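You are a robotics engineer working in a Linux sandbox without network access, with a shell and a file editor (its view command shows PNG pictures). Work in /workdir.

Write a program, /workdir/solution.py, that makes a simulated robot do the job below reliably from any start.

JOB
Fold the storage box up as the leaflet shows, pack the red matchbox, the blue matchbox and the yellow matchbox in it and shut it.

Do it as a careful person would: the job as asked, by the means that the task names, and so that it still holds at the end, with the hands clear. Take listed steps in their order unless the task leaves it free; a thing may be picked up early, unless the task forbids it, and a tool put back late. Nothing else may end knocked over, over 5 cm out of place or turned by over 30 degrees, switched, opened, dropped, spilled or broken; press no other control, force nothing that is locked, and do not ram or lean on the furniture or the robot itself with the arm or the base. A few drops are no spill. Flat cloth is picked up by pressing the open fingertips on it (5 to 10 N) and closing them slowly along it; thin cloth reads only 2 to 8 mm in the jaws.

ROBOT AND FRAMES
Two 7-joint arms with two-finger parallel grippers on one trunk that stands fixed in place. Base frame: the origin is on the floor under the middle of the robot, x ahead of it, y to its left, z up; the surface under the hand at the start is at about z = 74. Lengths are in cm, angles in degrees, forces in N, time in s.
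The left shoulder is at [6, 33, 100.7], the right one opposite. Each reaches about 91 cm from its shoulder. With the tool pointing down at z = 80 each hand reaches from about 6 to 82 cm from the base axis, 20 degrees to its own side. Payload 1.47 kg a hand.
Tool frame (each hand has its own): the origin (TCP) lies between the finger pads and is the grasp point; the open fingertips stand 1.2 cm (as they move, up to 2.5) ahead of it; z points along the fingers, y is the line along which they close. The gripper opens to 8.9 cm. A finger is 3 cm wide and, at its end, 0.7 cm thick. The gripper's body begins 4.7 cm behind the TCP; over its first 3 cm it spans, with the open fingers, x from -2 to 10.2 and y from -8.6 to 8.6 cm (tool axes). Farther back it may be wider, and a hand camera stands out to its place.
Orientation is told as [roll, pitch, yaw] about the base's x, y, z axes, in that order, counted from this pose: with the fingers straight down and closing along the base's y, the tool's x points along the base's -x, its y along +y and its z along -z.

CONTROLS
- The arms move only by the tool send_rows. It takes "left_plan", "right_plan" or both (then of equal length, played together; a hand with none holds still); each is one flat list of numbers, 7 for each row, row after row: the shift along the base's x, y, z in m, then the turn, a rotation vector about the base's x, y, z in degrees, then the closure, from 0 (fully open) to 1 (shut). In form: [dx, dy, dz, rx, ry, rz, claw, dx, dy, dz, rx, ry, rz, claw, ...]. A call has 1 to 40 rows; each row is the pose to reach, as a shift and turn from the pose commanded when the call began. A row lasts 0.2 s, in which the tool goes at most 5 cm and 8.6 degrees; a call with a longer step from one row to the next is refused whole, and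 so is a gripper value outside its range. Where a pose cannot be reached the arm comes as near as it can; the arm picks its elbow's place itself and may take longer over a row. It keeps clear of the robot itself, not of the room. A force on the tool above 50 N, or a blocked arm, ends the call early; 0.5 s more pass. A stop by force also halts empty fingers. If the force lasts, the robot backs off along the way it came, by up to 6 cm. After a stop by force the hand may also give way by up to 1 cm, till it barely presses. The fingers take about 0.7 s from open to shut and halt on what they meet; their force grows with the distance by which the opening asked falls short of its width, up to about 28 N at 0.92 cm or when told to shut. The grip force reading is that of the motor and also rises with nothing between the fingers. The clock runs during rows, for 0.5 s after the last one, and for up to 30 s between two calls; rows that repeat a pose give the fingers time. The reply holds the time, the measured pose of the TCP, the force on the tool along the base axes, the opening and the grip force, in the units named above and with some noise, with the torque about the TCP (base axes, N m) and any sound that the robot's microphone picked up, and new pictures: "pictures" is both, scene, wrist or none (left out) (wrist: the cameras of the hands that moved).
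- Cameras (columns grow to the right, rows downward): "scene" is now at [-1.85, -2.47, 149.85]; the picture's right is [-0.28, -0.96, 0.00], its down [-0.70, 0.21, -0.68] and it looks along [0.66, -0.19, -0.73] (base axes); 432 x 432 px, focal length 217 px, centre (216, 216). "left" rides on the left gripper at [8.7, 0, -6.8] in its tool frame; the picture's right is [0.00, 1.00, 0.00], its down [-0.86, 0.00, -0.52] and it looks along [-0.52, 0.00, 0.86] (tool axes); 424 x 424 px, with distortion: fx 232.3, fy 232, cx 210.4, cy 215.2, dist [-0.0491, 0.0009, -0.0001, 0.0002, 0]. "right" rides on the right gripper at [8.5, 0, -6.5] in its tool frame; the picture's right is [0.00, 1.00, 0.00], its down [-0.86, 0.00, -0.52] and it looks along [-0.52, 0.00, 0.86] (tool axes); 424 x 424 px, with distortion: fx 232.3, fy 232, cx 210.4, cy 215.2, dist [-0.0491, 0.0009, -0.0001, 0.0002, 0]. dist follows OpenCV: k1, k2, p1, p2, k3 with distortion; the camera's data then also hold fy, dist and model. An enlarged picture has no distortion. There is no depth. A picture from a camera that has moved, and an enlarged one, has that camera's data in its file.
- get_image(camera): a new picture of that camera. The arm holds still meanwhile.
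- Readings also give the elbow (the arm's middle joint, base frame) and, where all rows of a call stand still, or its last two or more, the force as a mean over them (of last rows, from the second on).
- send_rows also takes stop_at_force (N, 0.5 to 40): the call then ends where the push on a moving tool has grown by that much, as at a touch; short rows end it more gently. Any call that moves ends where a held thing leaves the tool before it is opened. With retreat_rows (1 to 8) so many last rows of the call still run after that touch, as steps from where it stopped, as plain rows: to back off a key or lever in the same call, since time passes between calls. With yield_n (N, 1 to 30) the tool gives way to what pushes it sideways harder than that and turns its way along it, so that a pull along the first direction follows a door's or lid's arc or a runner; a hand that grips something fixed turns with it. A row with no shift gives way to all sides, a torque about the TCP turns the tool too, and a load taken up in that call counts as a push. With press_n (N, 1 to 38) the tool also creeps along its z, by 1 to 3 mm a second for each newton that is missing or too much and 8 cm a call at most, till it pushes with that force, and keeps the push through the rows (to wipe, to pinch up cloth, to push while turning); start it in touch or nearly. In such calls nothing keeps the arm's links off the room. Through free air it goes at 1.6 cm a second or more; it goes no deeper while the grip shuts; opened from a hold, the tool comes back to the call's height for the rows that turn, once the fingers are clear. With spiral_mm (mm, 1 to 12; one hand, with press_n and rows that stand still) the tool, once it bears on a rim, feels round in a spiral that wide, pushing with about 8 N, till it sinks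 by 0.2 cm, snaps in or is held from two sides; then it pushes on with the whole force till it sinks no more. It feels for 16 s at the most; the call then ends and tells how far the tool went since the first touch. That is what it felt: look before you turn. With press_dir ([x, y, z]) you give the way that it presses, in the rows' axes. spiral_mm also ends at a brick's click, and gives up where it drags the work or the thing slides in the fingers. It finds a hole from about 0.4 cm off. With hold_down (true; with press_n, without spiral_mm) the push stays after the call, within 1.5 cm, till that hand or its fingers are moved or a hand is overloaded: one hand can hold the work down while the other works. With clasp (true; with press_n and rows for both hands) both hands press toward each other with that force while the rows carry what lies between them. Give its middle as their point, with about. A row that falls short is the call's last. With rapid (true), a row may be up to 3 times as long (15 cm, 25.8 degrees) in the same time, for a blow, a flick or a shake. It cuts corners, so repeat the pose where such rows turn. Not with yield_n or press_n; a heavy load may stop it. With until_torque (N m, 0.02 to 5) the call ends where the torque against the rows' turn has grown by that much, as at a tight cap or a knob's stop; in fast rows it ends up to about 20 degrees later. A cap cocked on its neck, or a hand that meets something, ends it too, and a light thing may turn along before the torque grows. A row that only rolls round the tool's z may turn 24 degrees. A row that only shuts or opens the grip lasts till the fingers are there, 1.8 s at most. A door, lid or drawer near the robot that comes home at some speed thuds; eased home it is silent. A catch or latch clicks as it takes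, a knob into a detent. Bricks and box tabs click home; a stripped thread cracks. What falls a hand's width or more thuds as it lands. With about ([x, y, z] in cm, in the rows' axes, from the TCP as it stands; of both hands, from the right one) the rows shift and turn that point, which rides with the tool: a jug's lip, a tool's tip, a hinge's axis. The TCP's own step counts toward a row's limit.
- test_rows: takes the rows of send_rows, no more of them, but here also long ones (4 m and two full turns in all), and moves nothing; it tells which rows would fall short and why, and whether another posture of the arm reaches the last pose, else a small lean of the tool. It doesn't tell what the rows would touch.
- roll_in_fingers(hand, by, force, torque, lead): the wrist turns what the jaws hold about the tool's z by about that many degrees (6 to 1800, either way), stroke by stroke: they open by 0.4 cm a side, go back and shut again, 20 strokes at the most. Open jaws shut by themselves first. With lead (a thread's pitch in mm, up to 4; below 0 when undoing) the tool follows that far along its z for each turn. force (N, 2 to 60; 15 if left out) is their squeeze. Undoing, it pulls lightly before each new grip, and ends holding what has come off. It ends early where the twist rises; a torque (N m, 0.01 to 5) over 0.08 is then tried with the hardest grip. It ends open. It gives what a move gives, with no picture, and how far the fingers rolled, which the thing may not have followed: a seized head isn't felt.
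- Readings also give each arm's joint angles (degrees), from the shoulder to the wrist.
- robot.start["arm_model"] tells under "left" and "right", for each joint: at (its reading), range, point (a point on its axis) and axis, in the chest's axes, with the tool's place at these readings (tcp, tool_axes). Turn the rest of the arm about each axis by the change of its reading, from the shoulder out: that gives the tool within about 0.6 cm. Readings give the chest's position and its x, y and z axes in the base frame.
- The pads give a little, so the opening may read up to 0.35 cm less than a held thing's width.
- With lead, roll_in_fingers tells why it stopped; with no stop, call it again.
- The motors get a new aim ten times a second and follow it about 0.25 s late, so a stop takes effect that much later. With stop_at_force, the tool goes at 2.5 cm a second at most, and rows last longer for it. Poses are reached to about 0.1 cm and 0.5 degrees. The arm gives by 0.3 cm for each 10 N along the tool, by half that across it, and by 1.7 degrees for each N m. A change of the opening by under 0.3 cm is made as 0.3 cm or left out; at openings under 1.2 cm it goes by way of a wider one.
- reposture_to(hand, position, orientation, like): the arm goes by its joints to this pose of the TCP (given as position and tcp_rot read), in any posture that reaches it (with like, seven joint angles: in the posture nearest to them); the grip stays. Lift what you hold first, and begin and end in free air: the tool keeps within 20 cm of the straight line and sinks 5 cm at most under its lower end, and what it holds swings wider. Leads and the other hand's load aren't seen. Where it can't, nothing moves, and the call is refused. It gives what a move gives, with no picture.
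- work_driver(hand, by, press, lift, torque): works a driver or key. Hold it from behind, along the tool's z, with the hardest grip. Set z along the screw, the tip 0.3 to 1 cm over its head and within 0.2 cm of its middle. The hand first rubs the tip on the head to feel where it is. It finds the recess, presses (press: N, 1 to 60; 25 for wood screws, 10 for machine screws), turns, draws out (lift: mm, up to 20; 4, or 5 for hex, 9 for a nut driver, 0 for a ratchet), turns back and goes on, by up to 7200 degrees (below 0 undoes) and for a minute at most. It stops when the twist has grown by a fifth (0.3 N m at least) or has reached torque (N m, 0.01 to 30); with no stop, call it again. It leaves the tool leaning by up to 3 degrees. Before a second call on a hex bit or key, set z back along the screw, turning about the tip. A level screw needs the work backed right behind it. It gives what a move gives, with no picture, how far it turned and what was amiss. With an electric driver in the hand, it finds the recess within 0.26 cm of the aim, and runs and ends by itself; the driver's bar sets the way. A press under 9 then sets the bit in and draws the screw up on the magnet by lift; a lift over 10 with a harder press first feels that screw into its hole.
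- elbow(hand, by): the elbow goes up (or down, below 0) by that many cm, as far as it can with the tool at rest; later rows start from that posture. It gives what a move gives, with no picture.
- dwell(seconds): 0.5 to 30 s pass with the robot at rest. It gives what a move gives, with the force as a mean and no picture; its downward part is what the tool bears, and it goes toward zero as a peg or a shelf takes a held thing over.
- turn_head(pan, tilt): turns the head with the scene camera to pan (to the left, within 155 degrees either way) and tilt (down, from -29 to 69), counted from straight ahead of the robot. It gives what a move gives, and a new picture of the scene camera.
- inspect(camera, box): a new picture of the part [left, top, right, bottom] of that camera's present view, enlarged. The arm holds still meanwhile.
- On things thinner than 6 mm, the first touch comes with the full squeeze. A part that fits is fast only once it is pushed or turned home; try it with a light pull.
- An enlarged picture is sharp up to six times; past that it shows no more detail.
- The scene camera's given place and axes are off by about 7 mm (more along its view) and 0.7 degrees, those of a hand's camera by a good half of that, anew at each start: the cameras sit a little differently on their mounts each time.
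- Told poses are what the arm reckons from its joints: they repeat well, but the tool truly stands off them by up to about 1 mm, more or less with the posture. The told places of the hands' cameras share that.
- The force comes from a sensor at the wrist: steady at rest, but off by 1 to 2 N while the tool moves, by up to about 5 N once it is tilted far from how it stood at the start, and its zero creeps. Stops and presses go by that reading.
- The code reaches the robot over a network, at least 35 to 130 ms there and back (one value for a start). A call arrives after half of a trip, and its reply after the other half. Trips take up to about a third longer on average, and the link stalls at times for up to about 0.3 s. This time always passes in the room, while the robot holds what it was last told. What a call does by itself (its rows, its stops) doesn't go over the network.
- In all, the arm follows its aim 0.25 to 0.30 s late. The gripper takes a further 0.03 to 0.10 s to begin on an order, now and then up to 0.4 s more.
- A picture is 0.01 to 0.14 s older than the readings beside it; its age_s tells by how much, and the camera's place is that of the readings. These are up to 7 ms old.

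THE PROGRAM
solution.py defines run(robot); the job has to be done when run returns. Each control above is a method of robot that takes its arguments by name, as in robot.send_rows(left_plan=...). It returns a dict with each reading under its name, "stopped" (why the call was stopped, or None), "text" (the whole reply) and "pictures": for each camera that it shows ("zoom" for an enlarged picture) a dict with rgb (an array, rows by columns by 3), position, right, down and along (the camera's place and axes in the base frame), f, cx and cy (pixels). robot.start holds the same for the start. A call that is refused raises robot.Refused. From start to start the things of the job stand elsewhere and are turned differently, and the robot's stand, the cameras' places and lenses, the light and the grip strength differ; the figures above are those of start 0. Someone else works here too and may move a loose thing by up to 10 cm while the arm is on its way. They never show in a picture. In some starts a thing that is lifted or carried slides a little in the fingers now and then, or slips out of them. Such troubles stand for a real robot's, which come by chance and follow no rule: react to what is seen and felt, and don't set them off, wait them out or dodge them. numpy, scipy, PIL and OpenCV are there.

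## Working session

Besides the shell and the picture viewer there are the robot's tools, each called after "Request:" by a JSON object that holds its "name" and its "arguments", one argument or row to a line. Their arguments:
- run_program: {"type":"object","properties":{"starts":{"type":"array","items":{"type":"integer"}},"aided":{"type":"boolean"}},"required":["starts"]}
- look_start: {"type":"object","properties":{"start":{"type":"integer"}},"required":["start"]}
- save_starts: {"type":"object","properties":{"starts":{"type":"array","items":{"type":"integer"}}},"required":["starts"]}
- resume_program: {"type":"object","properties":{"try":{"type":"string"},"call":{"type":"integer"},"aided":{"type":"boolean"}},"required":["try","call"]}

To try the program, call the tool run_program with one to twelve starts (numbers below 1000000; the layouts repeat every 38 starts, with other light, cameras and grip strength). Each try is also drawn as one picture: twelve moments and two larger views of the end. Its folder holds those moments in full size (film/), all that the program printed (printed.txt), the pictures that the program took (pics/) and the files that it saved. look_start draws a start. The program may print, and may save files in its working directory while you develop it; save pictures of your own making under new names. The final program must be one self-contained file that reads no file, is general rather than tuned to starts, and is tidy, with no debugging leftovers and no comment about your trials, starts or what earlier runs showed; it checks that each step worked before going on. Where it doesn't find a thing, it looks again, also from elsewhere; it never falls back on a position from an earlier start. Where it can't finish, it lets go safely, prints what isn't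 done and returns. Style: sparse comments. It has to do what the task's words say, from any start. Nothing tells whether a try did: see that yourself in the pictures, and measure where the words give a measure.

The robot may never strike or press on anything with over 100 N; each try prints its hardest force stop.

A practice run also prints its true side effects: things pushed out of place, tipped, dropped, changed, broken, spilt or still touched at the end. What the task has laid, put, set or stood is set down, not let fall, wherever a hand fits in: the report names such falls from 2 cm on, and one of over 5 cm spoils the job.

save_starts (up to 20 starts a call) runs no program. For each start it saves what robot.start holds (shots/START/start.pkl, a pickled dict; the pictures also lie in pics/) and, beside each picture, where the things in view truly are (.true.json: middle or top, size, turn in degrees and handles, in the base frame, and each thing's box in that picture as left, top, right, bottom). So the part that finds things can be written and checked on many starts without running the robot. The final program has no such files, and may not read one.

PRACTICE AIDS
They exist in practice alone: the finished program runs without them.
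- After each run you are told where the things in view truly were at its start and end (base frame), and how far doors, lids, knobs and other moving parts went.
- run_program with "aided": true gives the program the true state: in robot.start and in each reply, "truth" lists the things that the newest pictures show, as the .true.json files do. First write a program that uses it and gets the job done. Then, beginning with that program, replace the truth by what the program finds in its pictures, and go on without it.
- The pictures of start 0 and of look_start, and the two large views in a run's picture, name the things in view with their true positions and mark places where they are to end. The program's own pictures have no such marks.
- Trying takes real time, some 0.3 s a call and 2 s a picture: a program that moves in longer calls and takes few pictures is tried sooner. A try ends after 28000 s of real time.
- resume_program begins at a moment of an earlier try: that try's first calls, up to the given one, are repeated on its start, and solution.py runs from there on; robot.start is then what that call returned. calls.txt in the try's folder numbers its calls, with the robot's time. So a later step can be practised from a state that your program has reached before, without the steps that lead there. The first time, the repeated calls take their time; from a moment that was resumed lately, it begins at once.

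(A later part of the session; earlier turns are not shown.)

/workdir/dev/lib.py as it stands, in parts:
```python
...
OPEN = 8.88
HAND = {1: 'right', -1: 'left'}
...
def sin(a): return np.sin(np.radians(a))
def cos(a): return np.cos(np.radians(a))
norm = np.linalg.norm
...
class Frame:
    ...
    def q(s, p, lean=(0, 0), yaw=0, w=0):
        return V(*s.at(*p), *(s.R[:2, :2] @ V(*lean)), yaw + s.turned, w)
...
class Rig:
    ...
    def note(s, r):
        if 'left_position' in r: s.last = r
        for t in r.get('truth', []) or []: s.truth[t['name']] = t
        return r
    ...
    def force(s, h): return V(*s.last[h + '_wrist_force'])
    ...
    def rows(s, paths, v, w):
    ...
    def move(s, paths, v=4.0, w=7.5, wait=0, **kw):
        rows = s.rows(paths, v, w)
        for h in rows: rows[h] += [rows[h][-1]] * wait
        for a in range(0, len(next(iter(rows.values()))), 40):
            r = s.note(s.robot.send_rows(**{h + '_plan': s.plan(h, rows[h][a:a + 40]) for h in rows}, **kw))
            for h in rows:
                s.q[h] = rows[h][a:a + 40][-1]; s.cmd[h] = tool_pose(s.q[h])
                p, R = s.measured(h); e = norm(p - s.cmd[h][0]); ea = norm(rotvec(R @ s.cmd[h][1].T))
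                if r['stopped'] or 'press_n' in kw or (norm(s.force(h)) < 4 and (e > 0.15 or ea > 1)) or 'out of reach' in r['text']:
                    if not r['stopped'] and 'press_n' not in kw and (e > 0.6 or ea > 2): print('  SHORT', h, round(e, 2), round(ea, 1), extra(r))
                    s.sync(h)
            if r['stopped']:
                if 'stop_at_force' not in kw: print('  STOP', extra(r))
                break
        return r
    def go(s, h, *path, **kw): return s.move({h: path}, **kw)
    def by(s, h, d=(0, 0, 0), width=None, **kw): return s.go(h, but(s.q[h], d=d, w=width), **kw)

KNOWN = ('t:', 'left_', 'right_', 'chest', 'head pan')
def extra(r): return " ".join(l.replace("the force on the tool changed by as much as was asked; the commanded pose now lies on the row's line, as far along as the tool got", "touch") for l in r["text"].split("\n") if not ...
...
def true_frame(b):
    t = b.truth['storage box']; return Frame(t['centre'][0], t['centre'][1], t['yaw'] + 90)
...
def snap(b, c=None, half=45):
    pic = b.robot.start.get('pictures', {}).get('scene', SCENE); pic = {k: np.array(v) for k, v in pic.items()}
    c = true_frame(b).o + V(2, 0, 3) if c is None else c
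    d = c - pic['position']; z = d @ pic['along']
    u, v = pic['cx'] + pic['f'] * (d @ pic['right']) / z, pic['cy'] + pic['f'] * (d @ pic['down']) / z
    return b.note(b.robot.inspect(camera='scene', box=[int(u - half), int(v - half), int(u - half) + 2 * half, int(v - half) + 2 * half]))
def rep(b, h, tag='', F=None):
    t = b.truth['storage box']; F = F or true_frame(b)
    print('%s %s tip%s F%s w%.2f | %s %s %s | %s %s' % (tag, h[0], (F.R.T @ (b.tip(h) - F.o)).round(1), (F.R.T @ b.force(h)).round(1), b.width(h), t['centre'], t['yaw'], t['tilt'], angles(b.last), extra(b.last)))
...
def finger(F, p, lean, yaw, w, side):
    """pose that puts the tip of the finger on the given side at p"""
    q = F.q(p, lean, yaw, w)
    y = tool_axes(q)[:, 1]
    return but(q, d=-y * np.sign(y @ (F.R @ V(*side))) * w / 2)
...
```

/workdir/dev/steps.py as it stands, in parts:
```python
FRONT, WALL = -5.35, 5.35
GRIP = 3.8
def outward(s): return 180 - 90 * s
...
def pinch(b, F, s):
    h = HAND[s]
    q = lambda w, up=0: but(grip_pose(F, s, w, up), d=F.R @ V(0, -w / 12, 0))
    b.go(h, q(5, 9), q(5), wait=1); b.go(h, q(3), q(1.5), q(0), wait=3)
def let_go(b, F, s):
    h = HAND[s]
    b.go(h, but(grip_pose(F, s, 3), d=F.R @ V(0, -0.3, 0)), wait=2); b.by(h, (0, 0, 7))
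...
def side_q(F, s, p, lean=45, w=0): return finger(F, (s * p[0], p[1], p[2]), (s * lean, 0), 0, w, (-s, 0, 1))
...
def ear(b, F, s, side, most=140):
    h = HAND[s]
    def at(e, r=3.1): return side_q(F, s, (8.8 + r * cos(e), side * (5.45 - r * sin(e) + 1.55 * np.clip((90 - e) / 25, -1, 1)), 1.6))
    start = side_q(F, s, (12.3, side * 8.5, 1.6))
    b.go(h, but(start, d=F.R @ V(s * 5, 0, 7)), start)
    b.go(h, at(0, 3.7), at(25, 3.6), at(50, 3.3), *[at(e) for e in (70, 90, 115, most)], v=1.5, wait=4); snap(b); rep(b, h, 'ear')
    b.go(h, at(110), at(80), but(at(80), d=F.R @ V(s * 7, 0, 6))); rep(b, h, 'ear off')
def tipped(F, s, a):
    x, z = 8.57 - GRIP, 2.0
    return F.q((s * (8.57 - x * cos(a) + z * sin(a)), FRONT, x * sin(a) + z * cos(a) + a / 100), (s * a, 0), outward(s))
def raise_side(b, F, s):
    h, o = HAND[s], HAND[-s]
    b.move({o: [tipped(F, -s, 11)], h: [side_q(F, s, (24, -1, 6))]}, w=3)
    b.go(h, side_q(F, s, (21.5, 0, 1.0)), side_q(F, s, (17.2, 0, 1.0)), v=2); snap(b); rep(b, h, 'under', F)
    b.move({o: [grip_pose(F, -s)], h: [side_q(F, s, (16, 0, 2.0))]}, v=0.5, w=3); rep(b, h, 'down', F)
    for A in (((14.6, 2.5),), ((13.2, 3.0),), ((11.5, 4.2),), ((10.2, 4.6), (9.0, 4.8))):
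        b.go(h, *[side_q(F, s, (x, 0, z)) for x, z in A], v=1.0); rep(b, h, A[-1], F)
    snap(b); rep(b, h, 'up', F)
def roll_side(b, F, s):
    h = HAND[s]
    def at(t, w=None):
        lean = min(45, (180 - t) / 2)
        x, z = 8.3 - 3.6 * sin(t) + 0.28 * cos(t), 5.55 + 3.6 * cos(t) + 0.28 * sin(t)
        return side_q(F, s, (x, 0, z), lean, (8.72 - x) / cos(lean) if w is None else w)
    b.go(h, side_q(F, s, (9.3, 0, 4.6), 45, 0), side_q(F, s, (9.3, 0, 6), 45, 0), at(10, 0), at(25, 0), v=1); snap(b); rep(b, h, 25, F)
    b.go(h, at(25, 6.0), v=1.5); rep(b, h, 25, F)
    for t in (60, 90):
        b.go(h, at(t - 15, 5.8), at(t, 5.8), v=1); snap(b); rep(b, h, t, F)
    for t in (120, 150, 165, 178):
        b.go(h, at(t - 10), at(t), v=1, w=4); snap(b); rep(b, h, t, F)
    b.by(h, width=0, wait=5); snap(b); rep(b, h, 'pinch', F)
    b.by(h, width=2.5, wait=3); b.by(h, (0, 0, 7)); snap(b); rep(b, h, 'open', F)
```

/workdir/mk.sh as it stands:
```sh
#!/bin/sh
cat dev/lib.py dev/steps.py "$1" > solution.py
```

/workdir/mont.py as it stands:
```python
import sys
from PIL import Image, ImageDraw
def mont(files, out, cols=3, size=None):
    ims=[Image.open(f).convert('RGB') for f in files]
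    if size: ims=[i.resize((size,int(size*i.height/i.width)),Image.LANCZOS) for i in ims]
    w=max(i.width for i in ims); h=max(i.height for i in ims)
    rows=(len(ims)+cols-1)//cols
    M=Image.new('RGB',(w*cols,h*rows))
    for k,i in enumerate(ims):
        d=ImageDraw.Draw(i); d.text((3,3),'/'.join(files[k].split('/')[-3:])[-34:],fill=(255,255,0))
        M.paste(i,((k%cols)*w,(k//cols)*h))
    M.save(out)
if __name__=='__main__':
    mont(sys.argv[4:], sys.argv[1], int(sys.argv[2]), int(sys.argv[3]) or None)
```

Request:
{"name": "resume_program", "arguments": {
  "try": "020_start0",
  "call": 72,
  "aided": true
}}

```text
start 0: the program ran to its end; ended at 163 s after 29 calls; force stops 0; side effects: keepsake front is still touched; picture: runs/022_start0/film.png
truly, at the start (base frame, cm): storage box middle [48.3, -33.9, 74.1], turned -85.0 degrees; red matchbox middle [58.5, -11.3, 74.8], turned -7.0 degrees; storage box inside top [48.7, -33.9, 74.2], turned -85.0 degrees; blue matchbox middle [66.4, -51.8, 74.8], turned -1.0 degrees; yellow matchbox middle [74.0, -3.6, 74.8], turned -108.0 degrees; short paste brush middle [59.4, 1.5, 83.6], turned -90.0 degrees; yellow little drawer middle [51.0, 10.5, 79.2], turned 0.0 degrees; glue pot middle [58.5, 1.5, 77.3], turned -90.0 degrees; red little drawer middle [64.5, 10.0, 79.2], turned -86.0 degrees; storage box right wall top middle [49.5, -48.1, 74.1], turned to 0.0 degrees (shut 90.0, open 0.0); storage box right front ear middle [41.4, -45.2, 74.1], turned to -0.0 degrees (shut 90.0, open 0.0); storage box right inner wall middle [49.8, -51.0, 74.1], turned to 0.0 degrees (shut 90.0, open 0.0); storage box right outer wall middle [49.3, -45.2, 74.1], turned to -0.0 degrees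 (shut 90.0, open 0.0); storage box right back ear middle [57.1, -43.9, 74.1], turned to 0.0 degrees (shut 90.0, open 0.0); storage box front wall middle [40.3, -34.6, 74.1], turned to 0.0 degrees (shut 90.0, open 0.0); storage box left inner wall middle [46.9, -16.9, 74.1], turned to 0.0 degrees (shut 90.0, open 0.0)
truly, at the end (base frame, cm): storage box middle [44.1, -26.1, 74.2], turned -90.0 degrees; red matchbox middle [58.5, -11.3, 74.8], turned -7.0 degrees; storage box inside top [44.5, -26.1, 74.3], turned -90.0 degrees; blue matchbox middle [66.4, -51.8, 74.8], turned -1.0 degrees; yellow matchbox middle [74.0, -3.6, 74.8], turned -108.0 degrees; storage box front wall middle [38.7, -26.1, 76.9], turned to 90.2 degrees (shut 90.0, open 0.0); storage box left front ear middle [38.7, -15.4, 76.9], turned to 0.1 degrees (shut 90.0, open 0.0); storage box right lid wing middle [51.7, -35.9, 84.6], turned to 7.8 degrees (shut 90.0, open 0.0); storage box right back ear middle [48.0, -35.5, 77.1], turned to 63.3 degrees (shut 90.0, open 0.0); storage box right front ear middle [41.0, -35.0, 76.6], turned to 75.1 degrees (shut 90.0, open 0.0); storage box left outer wall middle [44.0, -14.8, 74.4], turned to 0.8 degrees (shut 90.0, open 0.0); storage box lid middle [51.9, -26.2, 84.5], turned to 0.6 degrees (shut 90.0, open 0.0); storage box right outer wall middle [44.1, -37.4, 74.1], turned to 1.0 degrees (shut 90.0, open 0.0); storage box right inner wall middle [44.1, -42.1, 76.5], turned to -1.5 degrees (shut 90.0, open 0.0); storage box back wall middle [50.1, -26.1, 76.8], turned to 76.0 degrees (shut 90.0, open 0.0); storage box left wall top middle [44.0, -11.8, 74.4], turned to 1.3 degrees (shut 90.0, open 0.0)
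truly, parts that move: storage box right wall top turns from 90 (shut) to 0 (open) degrees: 0 at the start, 0 to 125.6 on the way, 49.1 at the end; storage box right front ear turns from 90 (shut) to 0 (open) degrees: -0 at the start, -0 to 90.5 on the way, 75.1 at the end; storage box right inner wall turns from 90 (shut) to 0 (open) degrees: 0 at the start, -1.6 to 14.1 on the way, -1.5 at the end; storage box right outer wall turns from 90 (shut) to 0 (open) degrees: -0 at the start, -0 to 16.4 on the way, 1 at the end; storage box right back ear turns from 90 (shut) to 0 (open) degrees: 0 at the start, 0 to 81.9 on the way, 63.3 at the end; storage box front wall turns from 90 (shut) to 0 (open) degrees: 0 at the start, 0 to 90.2 on the way, 90.2 at the end; storage box left inner wall turns from 90 (shut) to 0 (open) degrees: 0 at the start, 0 to 0.8 on the way, 0.8 at the end; storage box left front ear turns from 90 (shut) to 0 (open) degrees: 0.1 at the start, 0.1 to 0.1 on the way, 0.1 at the end
 [44.1, -25.8, 76.0] -90.0 9 | BW=77 FW=90 L=1 LBE=-1 LOW=2 LWT=6 RBE=70 RFE=75 ROW=2 
down r tip[16.  0.  2.] F[ 1.9  1.5 -0.6] w0.00 | [44.2, -26.1, 74.3] -90.0 1 | BW=77 FW=88 LBE=-1 LOW=1 LWT=1 RBE=70 RFE=76 RIW=14 RLW=8 ROW=16 RWT=21 
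(14.6, 2.5) r tip[14.5 -0.   2.4] F[ 1.7 -0.  -0.6] w0.00 | [44.2, -26.1, 74.2] -90.0 1 | BW=77 FW=89 LBE=-1 LOW=1 LWT=1 RBE=70 RFE=76 RIW=13 RLW=8 ROW=14 RWT=62 
(13.2, 3.0) r tip[13.2  0.   3. ] F[ 1.2  0.4 -0.1] w0.00 | [44.2, -26.0, 74.2] -90.0 1 | BW=77 FW=90 LBE=-1 LOW=1 LWT=1 RBE=70 RFE=77 RIW=8 RLW=8 ROW=11 RWT=99 
(11.5, 4.2) r tip[11.5  0.   4.2] F[0.8 0.5 0.1] w0.00 | [44.1, -26.0, 74.2] -90.0 1 | BW=77 FW=90 LBE=-1 LOW=1 LWT=1 RBE=70 RFE=77 RIW=8 RLW=8 ROW=10 RWT=113 
(9.0, 4.8) r tip[9.  0.1 4.8] F[0.4 0.4 0.5] w0.00 | [44.1, -26.0, 74.2] -90.0 1 | BW=77 FW=90 LBE=-1 LOW=1 LWT=1 RBE=82 RFE=77 RIW=8 RLW=8 ROW=8 RWT=126 
up r tip[9.  0.1 4.8] F[0.4 0.4 0.5] w0.00 | [44.1, -26.0, 74.2] -90.0 1 | BW=77 FW=90 LBE=-1 LOW=1 LWT=1 RBE=82 RFE=77 RIW=8 RLW=8 ROW=8 RWT=126 
25 r tip[7.  0.1 8.9] F[-0.1  0.8  0. ] w0.00 | [44.1, -26.1, 74.2] -90.0 1 | BW=77 FW=90 L=1 LOW=1 LWT=1 RBE=70 RFE=75 RIW=1 RLW=8 ROW=3 RWT=64 
25 r tip[9.1 0.1 6.8] F[0.  0.2 0. ] w5.99 | [44.1, -26.1, 74.2] -90.0 1 | BW=77 FW=90 L=1 LOW=1 LWT=1 RBE=70 RFE=75 RIW=1 RLW=8 ROW=3 RWT=64 
60 r tip[ 7.3 -0.   5.6] F[ 1.2 -2.7  2.8] w5.77 | [44.1, -26.0, 74.2] -90.0 1 | BW=77 FW=90 L=1 LOW=1 LWT=1 RBE=75 RFE=81 RIW=1 RLW=8 ROW=1 RWT=64 
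90 r tip[6.6 0.  3.8] F[-0.1  0.4  0.1] w5.71 | [44.1, -26.0, 74.2] -90.0 1 | BW=76 FW=90 L=1 LOW=1 LWT=1 RBE=63 RFE=87 RIW=-2 RLW=8 ROW=1 RWT=47 
120 r tip[6.8 0.  2.9] F[ 0.   0.2 -0.4] w4.17 | [44.1, -26.0, 74.2] -90.0 1 | BW=76 FW=90 L=1 LOW=1 LWT=1 RBE=63 RFE=88 RIW=-2 RLW=8 ROW=1 RWT=49 
150 r tip[7.4 0.1 2.3] F[-0.2  0.2 -0.3] w2.60 | [44.1, -26.0, 74.2] -90.0 1 | BW=76 FW=90 L=1 LOW=1 LWT=1 RBE=63 RFE=87 RIW=-2 RLW=8 ROW=1 RWT=49 
165 r tip[7.8 0.  2.1] F[-0.6  0.6  0.1] w1.65 | [44.1, -26.1, 74.2] -90.0 1 | BW=76 FW=90 L=1 LOW=1 LWT=1 RBE=63 RFE=88 RIW=-2 RLW=8 ROW=1 RWT=49 
178 r tip[8.3 0.  1.9] F[-0.1  0.3  0.2] w0.87 | [44.1, -26.1, 74.2] -90.0 1 | BW=76 FW=90 L=1 LOW=1 LWT=1 RBE=63 RFE=87 RIW=-2 RLW=8 ROW=1 RWT=49 
pinch r tip[8.3 0.  2. ] F[1.3 0.4 0. ] w0.20 | [44.1, -26.1, 74.2] -90.0 1 | BW=76 FW=90 L=1 LOW=1 LWT=1 RBE=63 RFE=90 RIW=-2 RLW=8 ROW=1 RWT=49 
open r tip[8.2 0.  8.9] F[-0.1  0.2 -0.1] w2.49 | [44.1, -26.1, 74.2] -90.0 1 | BW=76 FW=90 L=1 LOW=1 LWT=1 RBE=63 RFE=75 RIW=-2 RLW=8 ROW=1 RWT=49
```

```bash
cd /workdir && python - <<'E'
s=open('dev/steps.py').read()
a=s.index('def tipped'); e=s.index('def roll_side')
s=s[:a]+'''def tipped(F, s, a):
    x, z = 8.57 - GRIP, 2.0
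    return F.q((s * (8.57 - x * cos(a) + z * sin(a)), FRONT, x * sin(a) + z * cos(a) + 0.35 * sin(a)), (s * a, 0), outward(s))
def anvil(b, F, s, most=58):
    h = HAND[s]
    b.go(h, *[tipped(F, s, a) for a in np.linspace(0, most, 5)], w=6, wait=10); snap(b); rep(b, h, 'anvil', F)
    b.go(h, *[tipped(F, s, a) for a in np.linspace(most, 0, 5)]); snap(b); rep(b, h, 'level', F)
def park(b, F, s, yaw): b.go(HAND[s], F.q((s * 22, -5, 16), (s * 20, 0), b.q[HAND[s]][5], 0), F.q((s * 22, -5, 16), (s * 20, 0), yaw, 0))
def swap(b, F, s):
    """hand s takes the front wall, the other one clears off"""
    park(b, F, s, outward(s)); let_go(b, F, -s); park(b, F, -s, 0); pinch(b, F, s); rep(b, HAND[s], 'pinch', F)
def raise_side(b, F, s):
    h = HAND[s]
    b.go(h, side_q(F, s, (24, 0, 6)), side_q(F, s, (20, 0, 1.0)), side_q(F, s, (16, 0, 1.0)), v=2); rep(b, h, 'under', F)
    for A in (((14.4, 1.0),), ((12.9, 1.3),), ((12.2, 2.8),), ((11.0, 3.9), (9.2, 4.3))):
        b.go(h, *[side_q(F, s, (x, 0, z)) for x, z in A], v=1.0); rep(b, h, A[-1], F)
    snap(b); rep(b, h, 'up', F)
'''+s[e:]
open('dev/steps.py','w').write(s)
s=open('dev/lib.py').read()
s=s.replace('''        rows = s.rows(paths, v, w)
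        for h in rows: rows[h] += [rows[h][-1]] * wait
        for a in range(0, len(next(iter(rows.values()))), 40):
''','''        rows = s.rows(paths, v, w)
        for h in rows: rows[h] += [rows[h][-1]] * wait
        N = len(next(iter(rows.values())))
        for a in range(0, N, 40):
''').replace('''                if 'stop_at_force' not in kw: print('  STOP', extra(r))
''','''                if 'stop_at_force' not in kw: print('  STOP', extra(r))
                if 'left the tool' in r['text']:
                    import re
                    k = a + int(re.search(r'row (\\d+)', r['text'][r['text'].index('stopped in'):]).group(1))
                    return s.move({h: rows[h][min(k, N - 1):] for h in rows}, 5, 8.5, **kw)
''')
open('dev/lib.py','w').write(s)
E
cat > dev/e12.py <<'E'
def run(robot):
    b = Rig(robot); F = Frame(44.05, -26.05, 0)
    swap(b, F, 1)
    ear(b, F, -1, 1, 150); ear(b, F, -1, -1)
    park(b, F, -1, 270); b.by('left', (0, 12, 12))
    anvil(b, F, 1)
    swap(b, F, -1); b.by('right', (0, -12, 12))
    anvil(b, F, -1)
    raise_side(b, F, 1); roll_side(b, F, 1)
E
./mk.sh dev/e12.py
```

```text
(no output)
```

Request:
{"name": "resume_program", "arguments": {
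  "try": "020_start0",
  "call": 72,
  "aided": true
}}

```text
start 0: the program ran to its end; ended at 241 s after 58 calls; force stops 1, the hardest at 58 N; side effects: keepsake front is still touched; picture: runs/023_start0/film.png
truly, at the start (base frame, cm): storage box middle [48.3, -33.9, 74.1], turned -85.0 degrees; red matchbox middle [58.5, -11.3, 74.8], turned -7.0 degrees; storage box inside top [48.7, -33.9, 74.2], turned -85.0 degrees; blue matchbox middle [66.4, -51.8, 74.8], turned -1.0 degrees; yellow matchbox middle [74.0, -3.6, 74.8], turned -108.0 degrees; short paste brush middle [59.4, 1.5, 83.6], turned -90.0 degrees; yellow little drawer middle [51.0, 10.5, 79.2], turned 0.0 degrees; glue pot middle [58.5, 1.5, 77.3], turned -90.0 degrees; red little drawer middle [64.5, 10.0, 79.2], turned -86.0 degrees; storage box right wall top middle [49.5, -48.1, 74.1], turned to 0.0 degrees (shut 90.0, open 0.0); storage box right front ear middle [41.4, -45.2, 74.1], turned to -0.0 degrees (shut 90.0, open 0.0); storage box right inner wall middle [49.8, -51.0, 74.1], turned to 0.0 degrees (shut 90.0, open 0.0); storage box right outer wall middle [49.3, -45.2, 74.1], turned to -0.0 degrees (shut 90.0, open 0.0); storage box right back ear middle [57.1, -43.9, 74.1], turned to 0.0 degrees (shut 90.0, open 0.0); storage box front wall middle [40.3, -34.6, 74.1], turned to 0.0 degrees (shut 90.0, open 0.0); storage box left inner wall middle [46.9, -16.9, 74.1], turned to 0.0 degrees (shut 90.0, open 0.0)
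truly, at the end (base frame, cm): storage box middle [44.5, -24.6, 74.1], turned -89.0 degrees; red matchbox middle [58.5, -11.3, 74.8], turned -7.0 degrees; storage box inside top [44.9, -24.6, 74.2], turned -89.0 degrees; blue matchbox middle [66.4, -51.8, 74.8], turned -1.0 degrees; yellow matchbox middle [74.0, -3.6, 74.8], turned -108.0 degrees; storage box front wall middle [39.1, -24.7, 76.8], turned to 90.1 degrees (shut 90.0, open 0.0); storage box left front ear middle [41.3, -16.1, 76.6], turned to 83.0 degrees (shut 90.0, open 0.0); storage box right front ear middle [41.6, -33.6, 76.6], turned to 75.6 degrees (shut 90.0, open 0.0); storage box right lid wing middle [53.1, -34.2, 84.5], turned to 7.7 degrees (shut 90.0, open 0.0); storage box right back ear middle [48.7, -33.7, 77.2], turned to 69.6 degrees (shut 90.0, open 0.0); storage box left outer wall middle [44.2, -13.5, 75.0], turned to 19.3 degrees (shut 90.0, open 0.0); storage box right inner wall middle [44.8, -40.5, 77.1], turned to 48.2 degrees (shut 90.0, open 0.0); storage box left back ear middle [48.3, -15.6, 77.2], turned to 74.8 degrees (shut 90.0, open 0.0); storage box right outer wall middle [44.7, -35.9, 74.5], turned to 8.5 degrees (shut 90.0, open 0.0); storage box right wall top middle [44.8, -38.8, 74.9], turned to -1.4 degrees (shut 90.0, open 0.0); storage box left wall top middle [44.2, -10.7, 76.0], turned to 0.6 degrees (shut 90.0, open 0.0)
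truly, parts that move: storage box right wall top turns from 90 (shut) to 0 (open) degrees: 0 at the start, -3.2 to 11.8 on the way, -1.4 at the end; storage box right front ear turns from 90 (shut) to 0 (open) degrees: -0 at the start, -0 to 87.4 on the way, 75.6 at the end; storage box right inner wall turns from 90 (shut) to 0 (open) degrees: 0 at the start, 0 to 124.5 on the way, 48.2 at the end; storage box right outer wall turns from 90 (shut) to 0 (open) degrees: -0 at the start, -0.2 to 57.3 on the way, 8.5 at the end; storage box right back ear turns from 90 (shut) to 0 (open) degrees: 0 at the start, 0 to 76.4 on the way, 69.6 at the end; storage box front wall turns from 90 (shut) to 0 (open) degrees: 0 at the start, 0 to 90.4 on the way, 90.1 at the end; storage box left inner wall turns from 90 (shut) to 0 (open) degrees: 0 at the start, 0 to 0.3 on the way, 0.3 at the end; storage box left front ear turns from 90 (shut) to 0 (open) degrees: 0.1 at the start, 0.1 to 140.6 on the way, 83 at the end
is now the measured one
(12.2, 2.8) r tip[12.1 -0.   2.7] F[1.3 0.4 0.6] w0.00 | [44.5, -24.6, 74.1] -89.0 0 | BW=72 FW=90 LBE=75 LFE=83 LOW=20 LWT=1 RBE=69 RFE=74 RIW=102 ROW=8 RWT=12 stops so far: 1, the hardest at 58 N
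(9.2, 4.3) r tip[ 9.1 -0.1  4.3] F[0.7 0.5 0.3] w0.00 | [44.5, -24.6, 74.1] -89.0 0 | FW=90 LBE=75 LFE=81 LOW=19 LWT=1 RBE=72 RFE=75 RIW=124 RLW=8 ROW=11 RWT=9 stops so far: 1, the hardest at 58 N
up r tip[ 9.1 -0.1  4.3] F[0.7 0.5 0.3] w0.00 | [44.5, -24.6, 74.1] -89.0 0 | FW=90 LBE=75 LFE=81 LOW=19 LWT=1 RBE=72 RFE=75 RIW=124 RLW=8 ROW=11 RWT=9 stops so far: 1, the hardest at 58 N
25 r tip[ 7.  -0.   8.9] F[0.  0.4 0. ] w0.00 | [44.5, -24.6, 74.1] -89.0 0 | FW=90 LBE=75 LFE=81 LOW=17 LWT=1 RBE=70 RFE=75 RIW=63 RLW=8 ROW=9 RWT=1 stops so far: 1, the hardest at 58 N
25 r tip[ 9.1 -0.   6.8] F[-0.3  0.4 -0.1] w5.99 | [44.5, -24.6, 74.1] -89.0 0 | FW=90 LBE=75 LFE=81 LOW=17 LWT=1 RBE=70 RFE=75 RIW=61 RLW=8 ROW=9 RWT=1 stops so far: 1, the hardest at 58 N
60 r tip[ 7.3 -0.   5.5] F[0.2 0.1 0.3] w5.71 | [44.5, -24.6, 74.1] -89.0 0 | FW=90 LBE=75 LFE=82 LOW=17 LWT=1 RBE=70 RFE=75 RIW=62 RLW=8 ROW=3 RWT=1 stops so far: 1, the hardest at 58 N
90 r tip[6.7 0.  3.7] F[-0.2  0.4  0.4] w5.71 | [44.5, -24.6, 74.1] -89.0 0 | FW=90 LBE=75 LFE=82 LOW=17 LWT=1 RBE=70 RFE=75 RIW=43 RLW=8 RWT=-3 stops so far: 1, the hardest at 58 N
120 r tip[ 6.8 -0.   2.9] F[-0.2  0.1  0.2] w4.20 | [44.5, -24.6, 74.1] -89.0 0 | BW=72 FW=90 LBE=75 LFE=82 LOW=17 RBE=70 RFE=75 RIW=48 RLW=8 ROW=8 RWT=-2 stops so far: 1, the hardest at 58 N
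150 r tip[7.4 0.  2.2] F[-0.3  0.4  0. ] w2.55 | [44.5, -24.6, 74.1] -89.0 0 | BW=72 FW=90 LBE=75 LFE=82 LOW=17 RBE=70 RFE=75 RIW=48 RLW=8 ROW=8 RWT=-2 stops so far: 1, the hardest at 58 N
165 r tip[7.8 0.  2.1] F[-0.3  0.1  0.3] w1.68 | [44.5, -24.6, 74.1] -89.0 0 | FW=90 LBE=75 LFE=82 LOW=18 LWT=1 RBE=70 RFE=75 RIW=48 RLW=8 ROW=8 RWT=-2 stops so far: 1, the hardest at 58 N
178 r tip[ 8.3 -0.   2. ] F[-0.6  0.3  0. ] w0.92 | [44.5, -24.6, 74.1] -89.0 0 | FW=90 LBE=75 LFE=82 LOW=19 LWT=1 RBE=70 RFE=72 RIW=48 RLW=8 ROW=7 RWT=-2 stops so far: 1, the hardest at 58 N
pinch r tip[ 8. -0.  2.] F[-8.4  0.   1.7] w0.39 | [44.3, -25.0, 74.1] -89.0 0 | BW=72 FW=90 LBE=75 LFE=83 LOW=19 RBE=70 RFE=81 RIW=48 RLW=8 ROW=9 RWT=-1 stops so far: 1, the hardest at 58 N
open r tip[ 8.3 -0.1  8.9] F[-0.3  0.4  0.2] w2.49 | [44.5, -24.6, 74.1] -89.0 0 | FW=90 LBE=75 LFE=83 LOW=19 LWT=1 RBE=70 RFE=76 RIW=48 RLW=8 ROW=8 RWT=-1 stops so far: 1, the hardest at 58 N
```

```bash
cd /workdir && cut -c1-215 runs/023_start0/printed.txt | head -20; ls runs/023_start0/pics/*zoom.png; python mont.py tmp/m.png 4 380 $(ls runs/023_start0/pics/*zoom.png | head -8)
```

```text
pinch r tip[ 3.7 -5.4  2. ] F[ 0.1 -1.   2.8] w0.20 | [44.0, -26.1, 74.1] -90.0 0 | BW=76 FW=90 L=1 LBE=-1 RBE=70 RFE=75 RLW=8 
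ear l tip[-6.1  2.3  1.6] F[ 0.5 -0.7  1.5] w0.00 | [44.0, -26.1, 74.1] -90.0 0 | BW=75 FW=90 L=1 LBE=143 LLW=-1 RBE=70 RFE=75 
ear off l tip[-16.4   3.1   7.6] F[ 0.9 -0.2  1.4] w0.00 | [44.0, -26.1, 74.1] -90.0 0 | BW=75 FW=90 LBE=76 LLW=-1 RBE=70 RFE=75 
ear l tip[-6.5 -1.9  1.6] F[0.5 0.1 1. ] w0.00 | [44.0, -26.1, 74.1] -90.0 0 | BW=75 FW=90 LBE=76 LFE=141 LLW=-1 RBE=70 RFE=75 
ear off l tip[-16.4  -3.    7.5] F[ 1.  -0.4  1.3] w0.00 | [44.0, -26.1, 74.1] -90.0 0 | BW=75 FW=90 LBE=76 LFE=74 RBE=70 RFE=75 
anvil r tip[ 7.7 -5.4  5.3] F[-0.3  0.7  0.6] w0.20 | [44.0, -30.1, 81.5] -90.0 58 | BW=72 FW=90 L=1 LBE=76 LFE=74 RBE=76 RFE=87 RLW=8 ROW=57 RWT=1 
level r tip[ 3.8 -5.3  2. ] F[0.8 0.5 2.3] w0.20 | [44.1, -26.1, 74.1] -90.0 0 | BW=72 FW=90 L=1 LBE=75 LFE=74 RBE=69 RFE=84 RLW=8 ROW=22 RWT=1 
pinch l tip[-3.7 -5.3  2. ] F[ 0.1 -0.9  1.5] w0.20 | [44.1, -26.0, 74.1] -90.0 0 | BW=72 FW=90 LBE=75 LFE=74 RBE=69 RFE=74 ROW=8 
anvil l tip[-7.7 -5.4  5.4] F[ 1.7 -0.7  3.1] w0.20 | [44.0, -22.0, 81.4] -91.0 58 | BW=72 FW=89 LBE=76 LFE=87 LOW=58 LWT=1 RBE=69 RFE=74 ROW=13 
level l tip[-3.8 -5.3  2. ] F[-0.5 -0.2  1.4] w0.20 | [44.1, -25.9, 74.1] -90.0 0 | BW=72 FW=90 LBE=75 LFE=83 LLW=-1 LOW=24 LWT=1 RBE=69 RFE=74 ROW=9 
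under r tip[18.   0.5  1.6] F[24.3  3.2 13.1] w0.00 | [44.3, -25.0, 74.1] -89.0 0 | BW=72 FW=90 LBE=75 LFE=83 LOW=19 LWT=1 RBE=69 RFE=74 RIW=28 RWT=2 
(14.4, 1.0) r tip[17.3  0.7  2.1] F[34.4  0.9 23.8] w0.00 | [44.4, -24.7, 74.1] -89.0 0 | BW=72 FW=90 LBE=75 LFE=84 LOW=18 LWT=1 RBE=69 RFE=74 RIW=38 RWT=-1 
  STOP stops so far: 1, the hardest at 58 N stopped in row 2 (right hand): the force on the tool passed its limit at 58 N (the readings are from after the stop); the commanded pose is now the measured one
(12.9, 1.3) r tip[16.8  0.9  2.6] F[1.1 0.4 1.5] w0.00 | [44.5, -24.5, 74.1] -88.0 0 | BW=72 FW=90 LBE=75 LFE=84 LOW=19 LWT=1 RBE=69 RFE=74 RIW=41 RWT=4 stops so far: 1, the hardest at 58 N stopped in row 2 (right h
(12.2, 2.8) r tip[12.1 -0.   2.7] F[1.3 0.4 0.6] w0.00 | [44.5, -24.6, 74.1] -89.0 0 | BW=72 FW=90 LBE=75 LFE=83 LOW=20 LWT=1 RBE=69 RFE=74 RIW=102 ROW=8 RWT=12 stops so far: 1, the hardest at 58 N
(9.2, 4.3) r tip[ 9.1 -0.1  4.3] F[0.7 0.5 0.3] w0.00 | [44.5, -24.6, 74.1] -89.0 0 | FW=90 LBE=75 LFE=81 LOW=19 LWT=1 RBE=72 RFE=75 RIW=124 RLW=8 ROW=11 RWT=9 stops so far: 1, the hardest at 58 N
up r tip[ 9.1 -0.1  4.3] F[0.7 0.5 0.3] w0.00 | [44.5, -24.6, 74.1] -89.0 0 | FW=90 LBE=75 LFE=81 LOW=19 LWT=1 RBE=72 RFE=75 RIW=124 RLW=8 ROW=11 RWT=9 stops so far: 1, the hardest at 58 N
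25 r tip[ 7.  -0.   8.9] F[0.  0.4 0. ] w0.00 | [44.5, -24.6, 74.1] -89.0 0 | FW=90 LBE=75 LFE=81 LOW=17 LWT=1 RBE=70 RFE=75 RIW=63 RLW=8 ROW=9 RWT=1 stops so far: 1, the hardest at 58 N
25 r tip[ 9.1 -0.   6.8] F[-0.3  0.4 -0.1] w5.99 | [44.5, -24.6, 74.1] -89.0 0 | FW=90 LBE=75 LFE=81 LOW=17 LWT=1 RBE=70 RFE=75 RIW=61 RLW=8 ROW=9 RWT=1 stops so far: 1, the hardest at 58 N
60 r tip[ 7.3 -0.   5.5] F[0.2 0.1 0.3] w5.71 | [44.5, -24.6, 74.1] -89.0 0 | FW=90 LBE=75 LFE=82 LOW=17 LWT=1 RBE=70 RFE=75 RIW=62 RLW=8 ROW=3 RWT=1 stops so far: 1, the hardest at 58 N
runs/023_start0/pics/095_zoom.png
runs/023_start0/pics/107_zoom.png
runs/023_start0/pics/112_zoom.png
runs/023_start0/pics/118_zoom.png
runs/023_start0/pics/120_zoom.png
runs/023_start0/pics/131_zoom.png
runs/023_start0/pics/133_zoom.png
runs/023_start0/pics/140_zoom.png
runs/023_start0/pics/142_zoom.png
runs/023_start0/pics/145_zoom.png
runs/023_start0/pics/147_zoom.png
runs/023_start0/pics/150_zoom.png
runs/023_start0/pics/152_zoom.png
runs/023_start0/pics/154_zoom.png
runs/023_start0/pics/156_zoom.png
runs/023_start0/pics/158_zoom.png
runs/023_start0/pics/161_zoom.png
```

View /workdir/tmp/m.png

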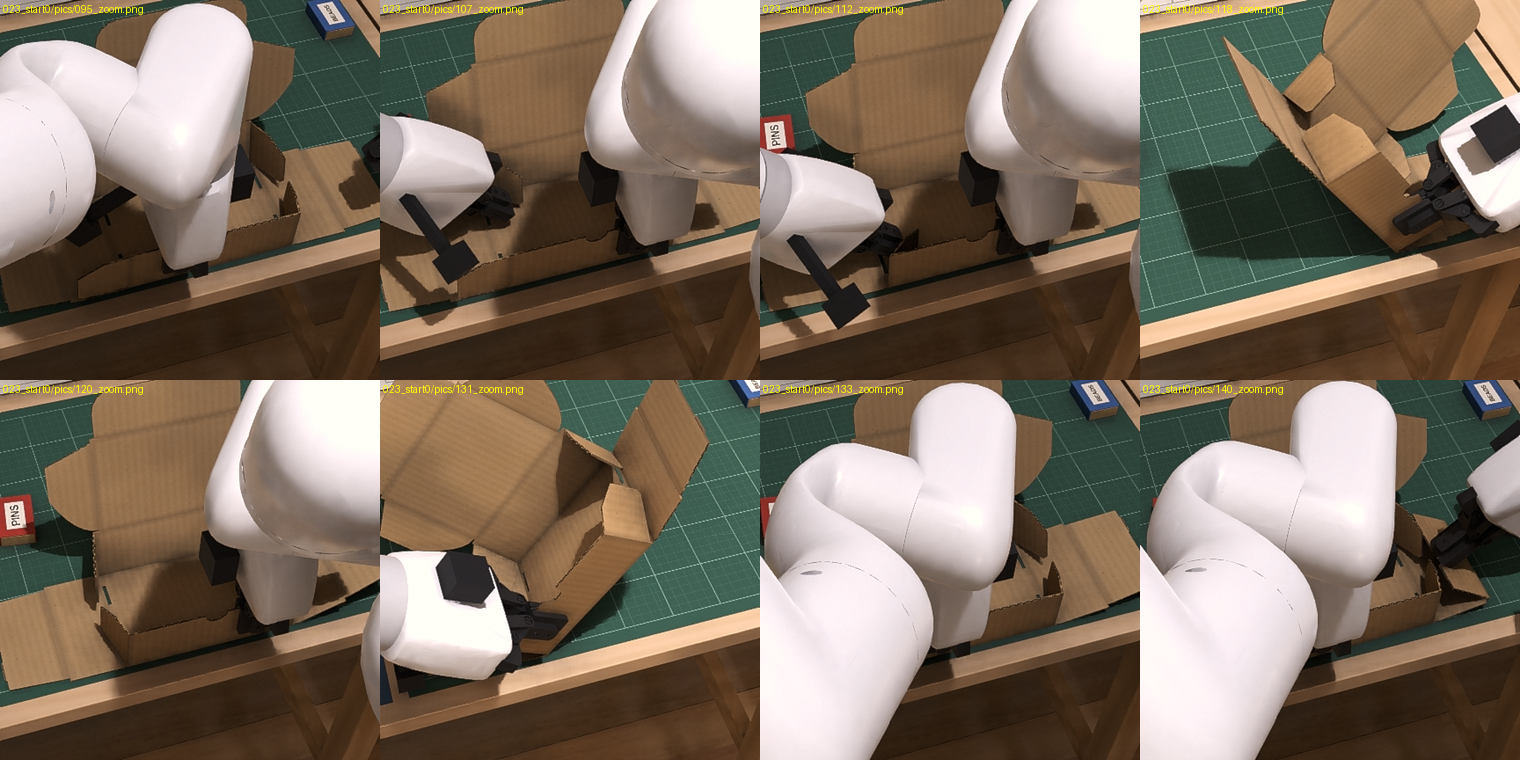

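```bash
cd /workdir && sed -n 17,30p runs/020_start0/calls.txt | tr '\n' ';'; cat > dev/e13.py <<'E'
def run(robot):
    b = Rig(robot); F = true_frame(b)
    def over(a): return finger(F, (-GRIP, FRONT - 4.3 * cos(a), 0.2 + 4.3 * sin(a)), (0, 0), 270, OPEN, (0, -1, 0))
    rep(b, 'left', 'start')
    for a in (148, 152, 156, 160, 164, 168):
        b.go('left', over(a), v=0.3, wait=4); rep(b, 'left', a)
        if norm(b.force('left')) > 15: break
    for k in range(3): b.note(robot.dwell(seconds=4)); rep(b, 'left', 'held')
    b.go('left', over(130), over(110), over(90), over(70), v=2); rep(b, 'left', 'off')
    for k in range(3): b.note(robot.dwell(seconds=10)); rep(b, 'left', 'rest')
E
./mk.sh dev/e13.py
```

```text
17 33.4 s send_rows;18 34.6 s send_rows;19 36.1 s send_rows;20 37.3 s send_rows;21 39.9 s send_rows;22 43.6 s send_rows;23 52.1 s dwell;24 52.2 s inspect;25 55.0 s send_rows;26 56.3 s send_rows;27 58.5 s send_rows;28 60.3 s send_rows;29 62.3 s send_rows;30 63.9 s send_rows;
```

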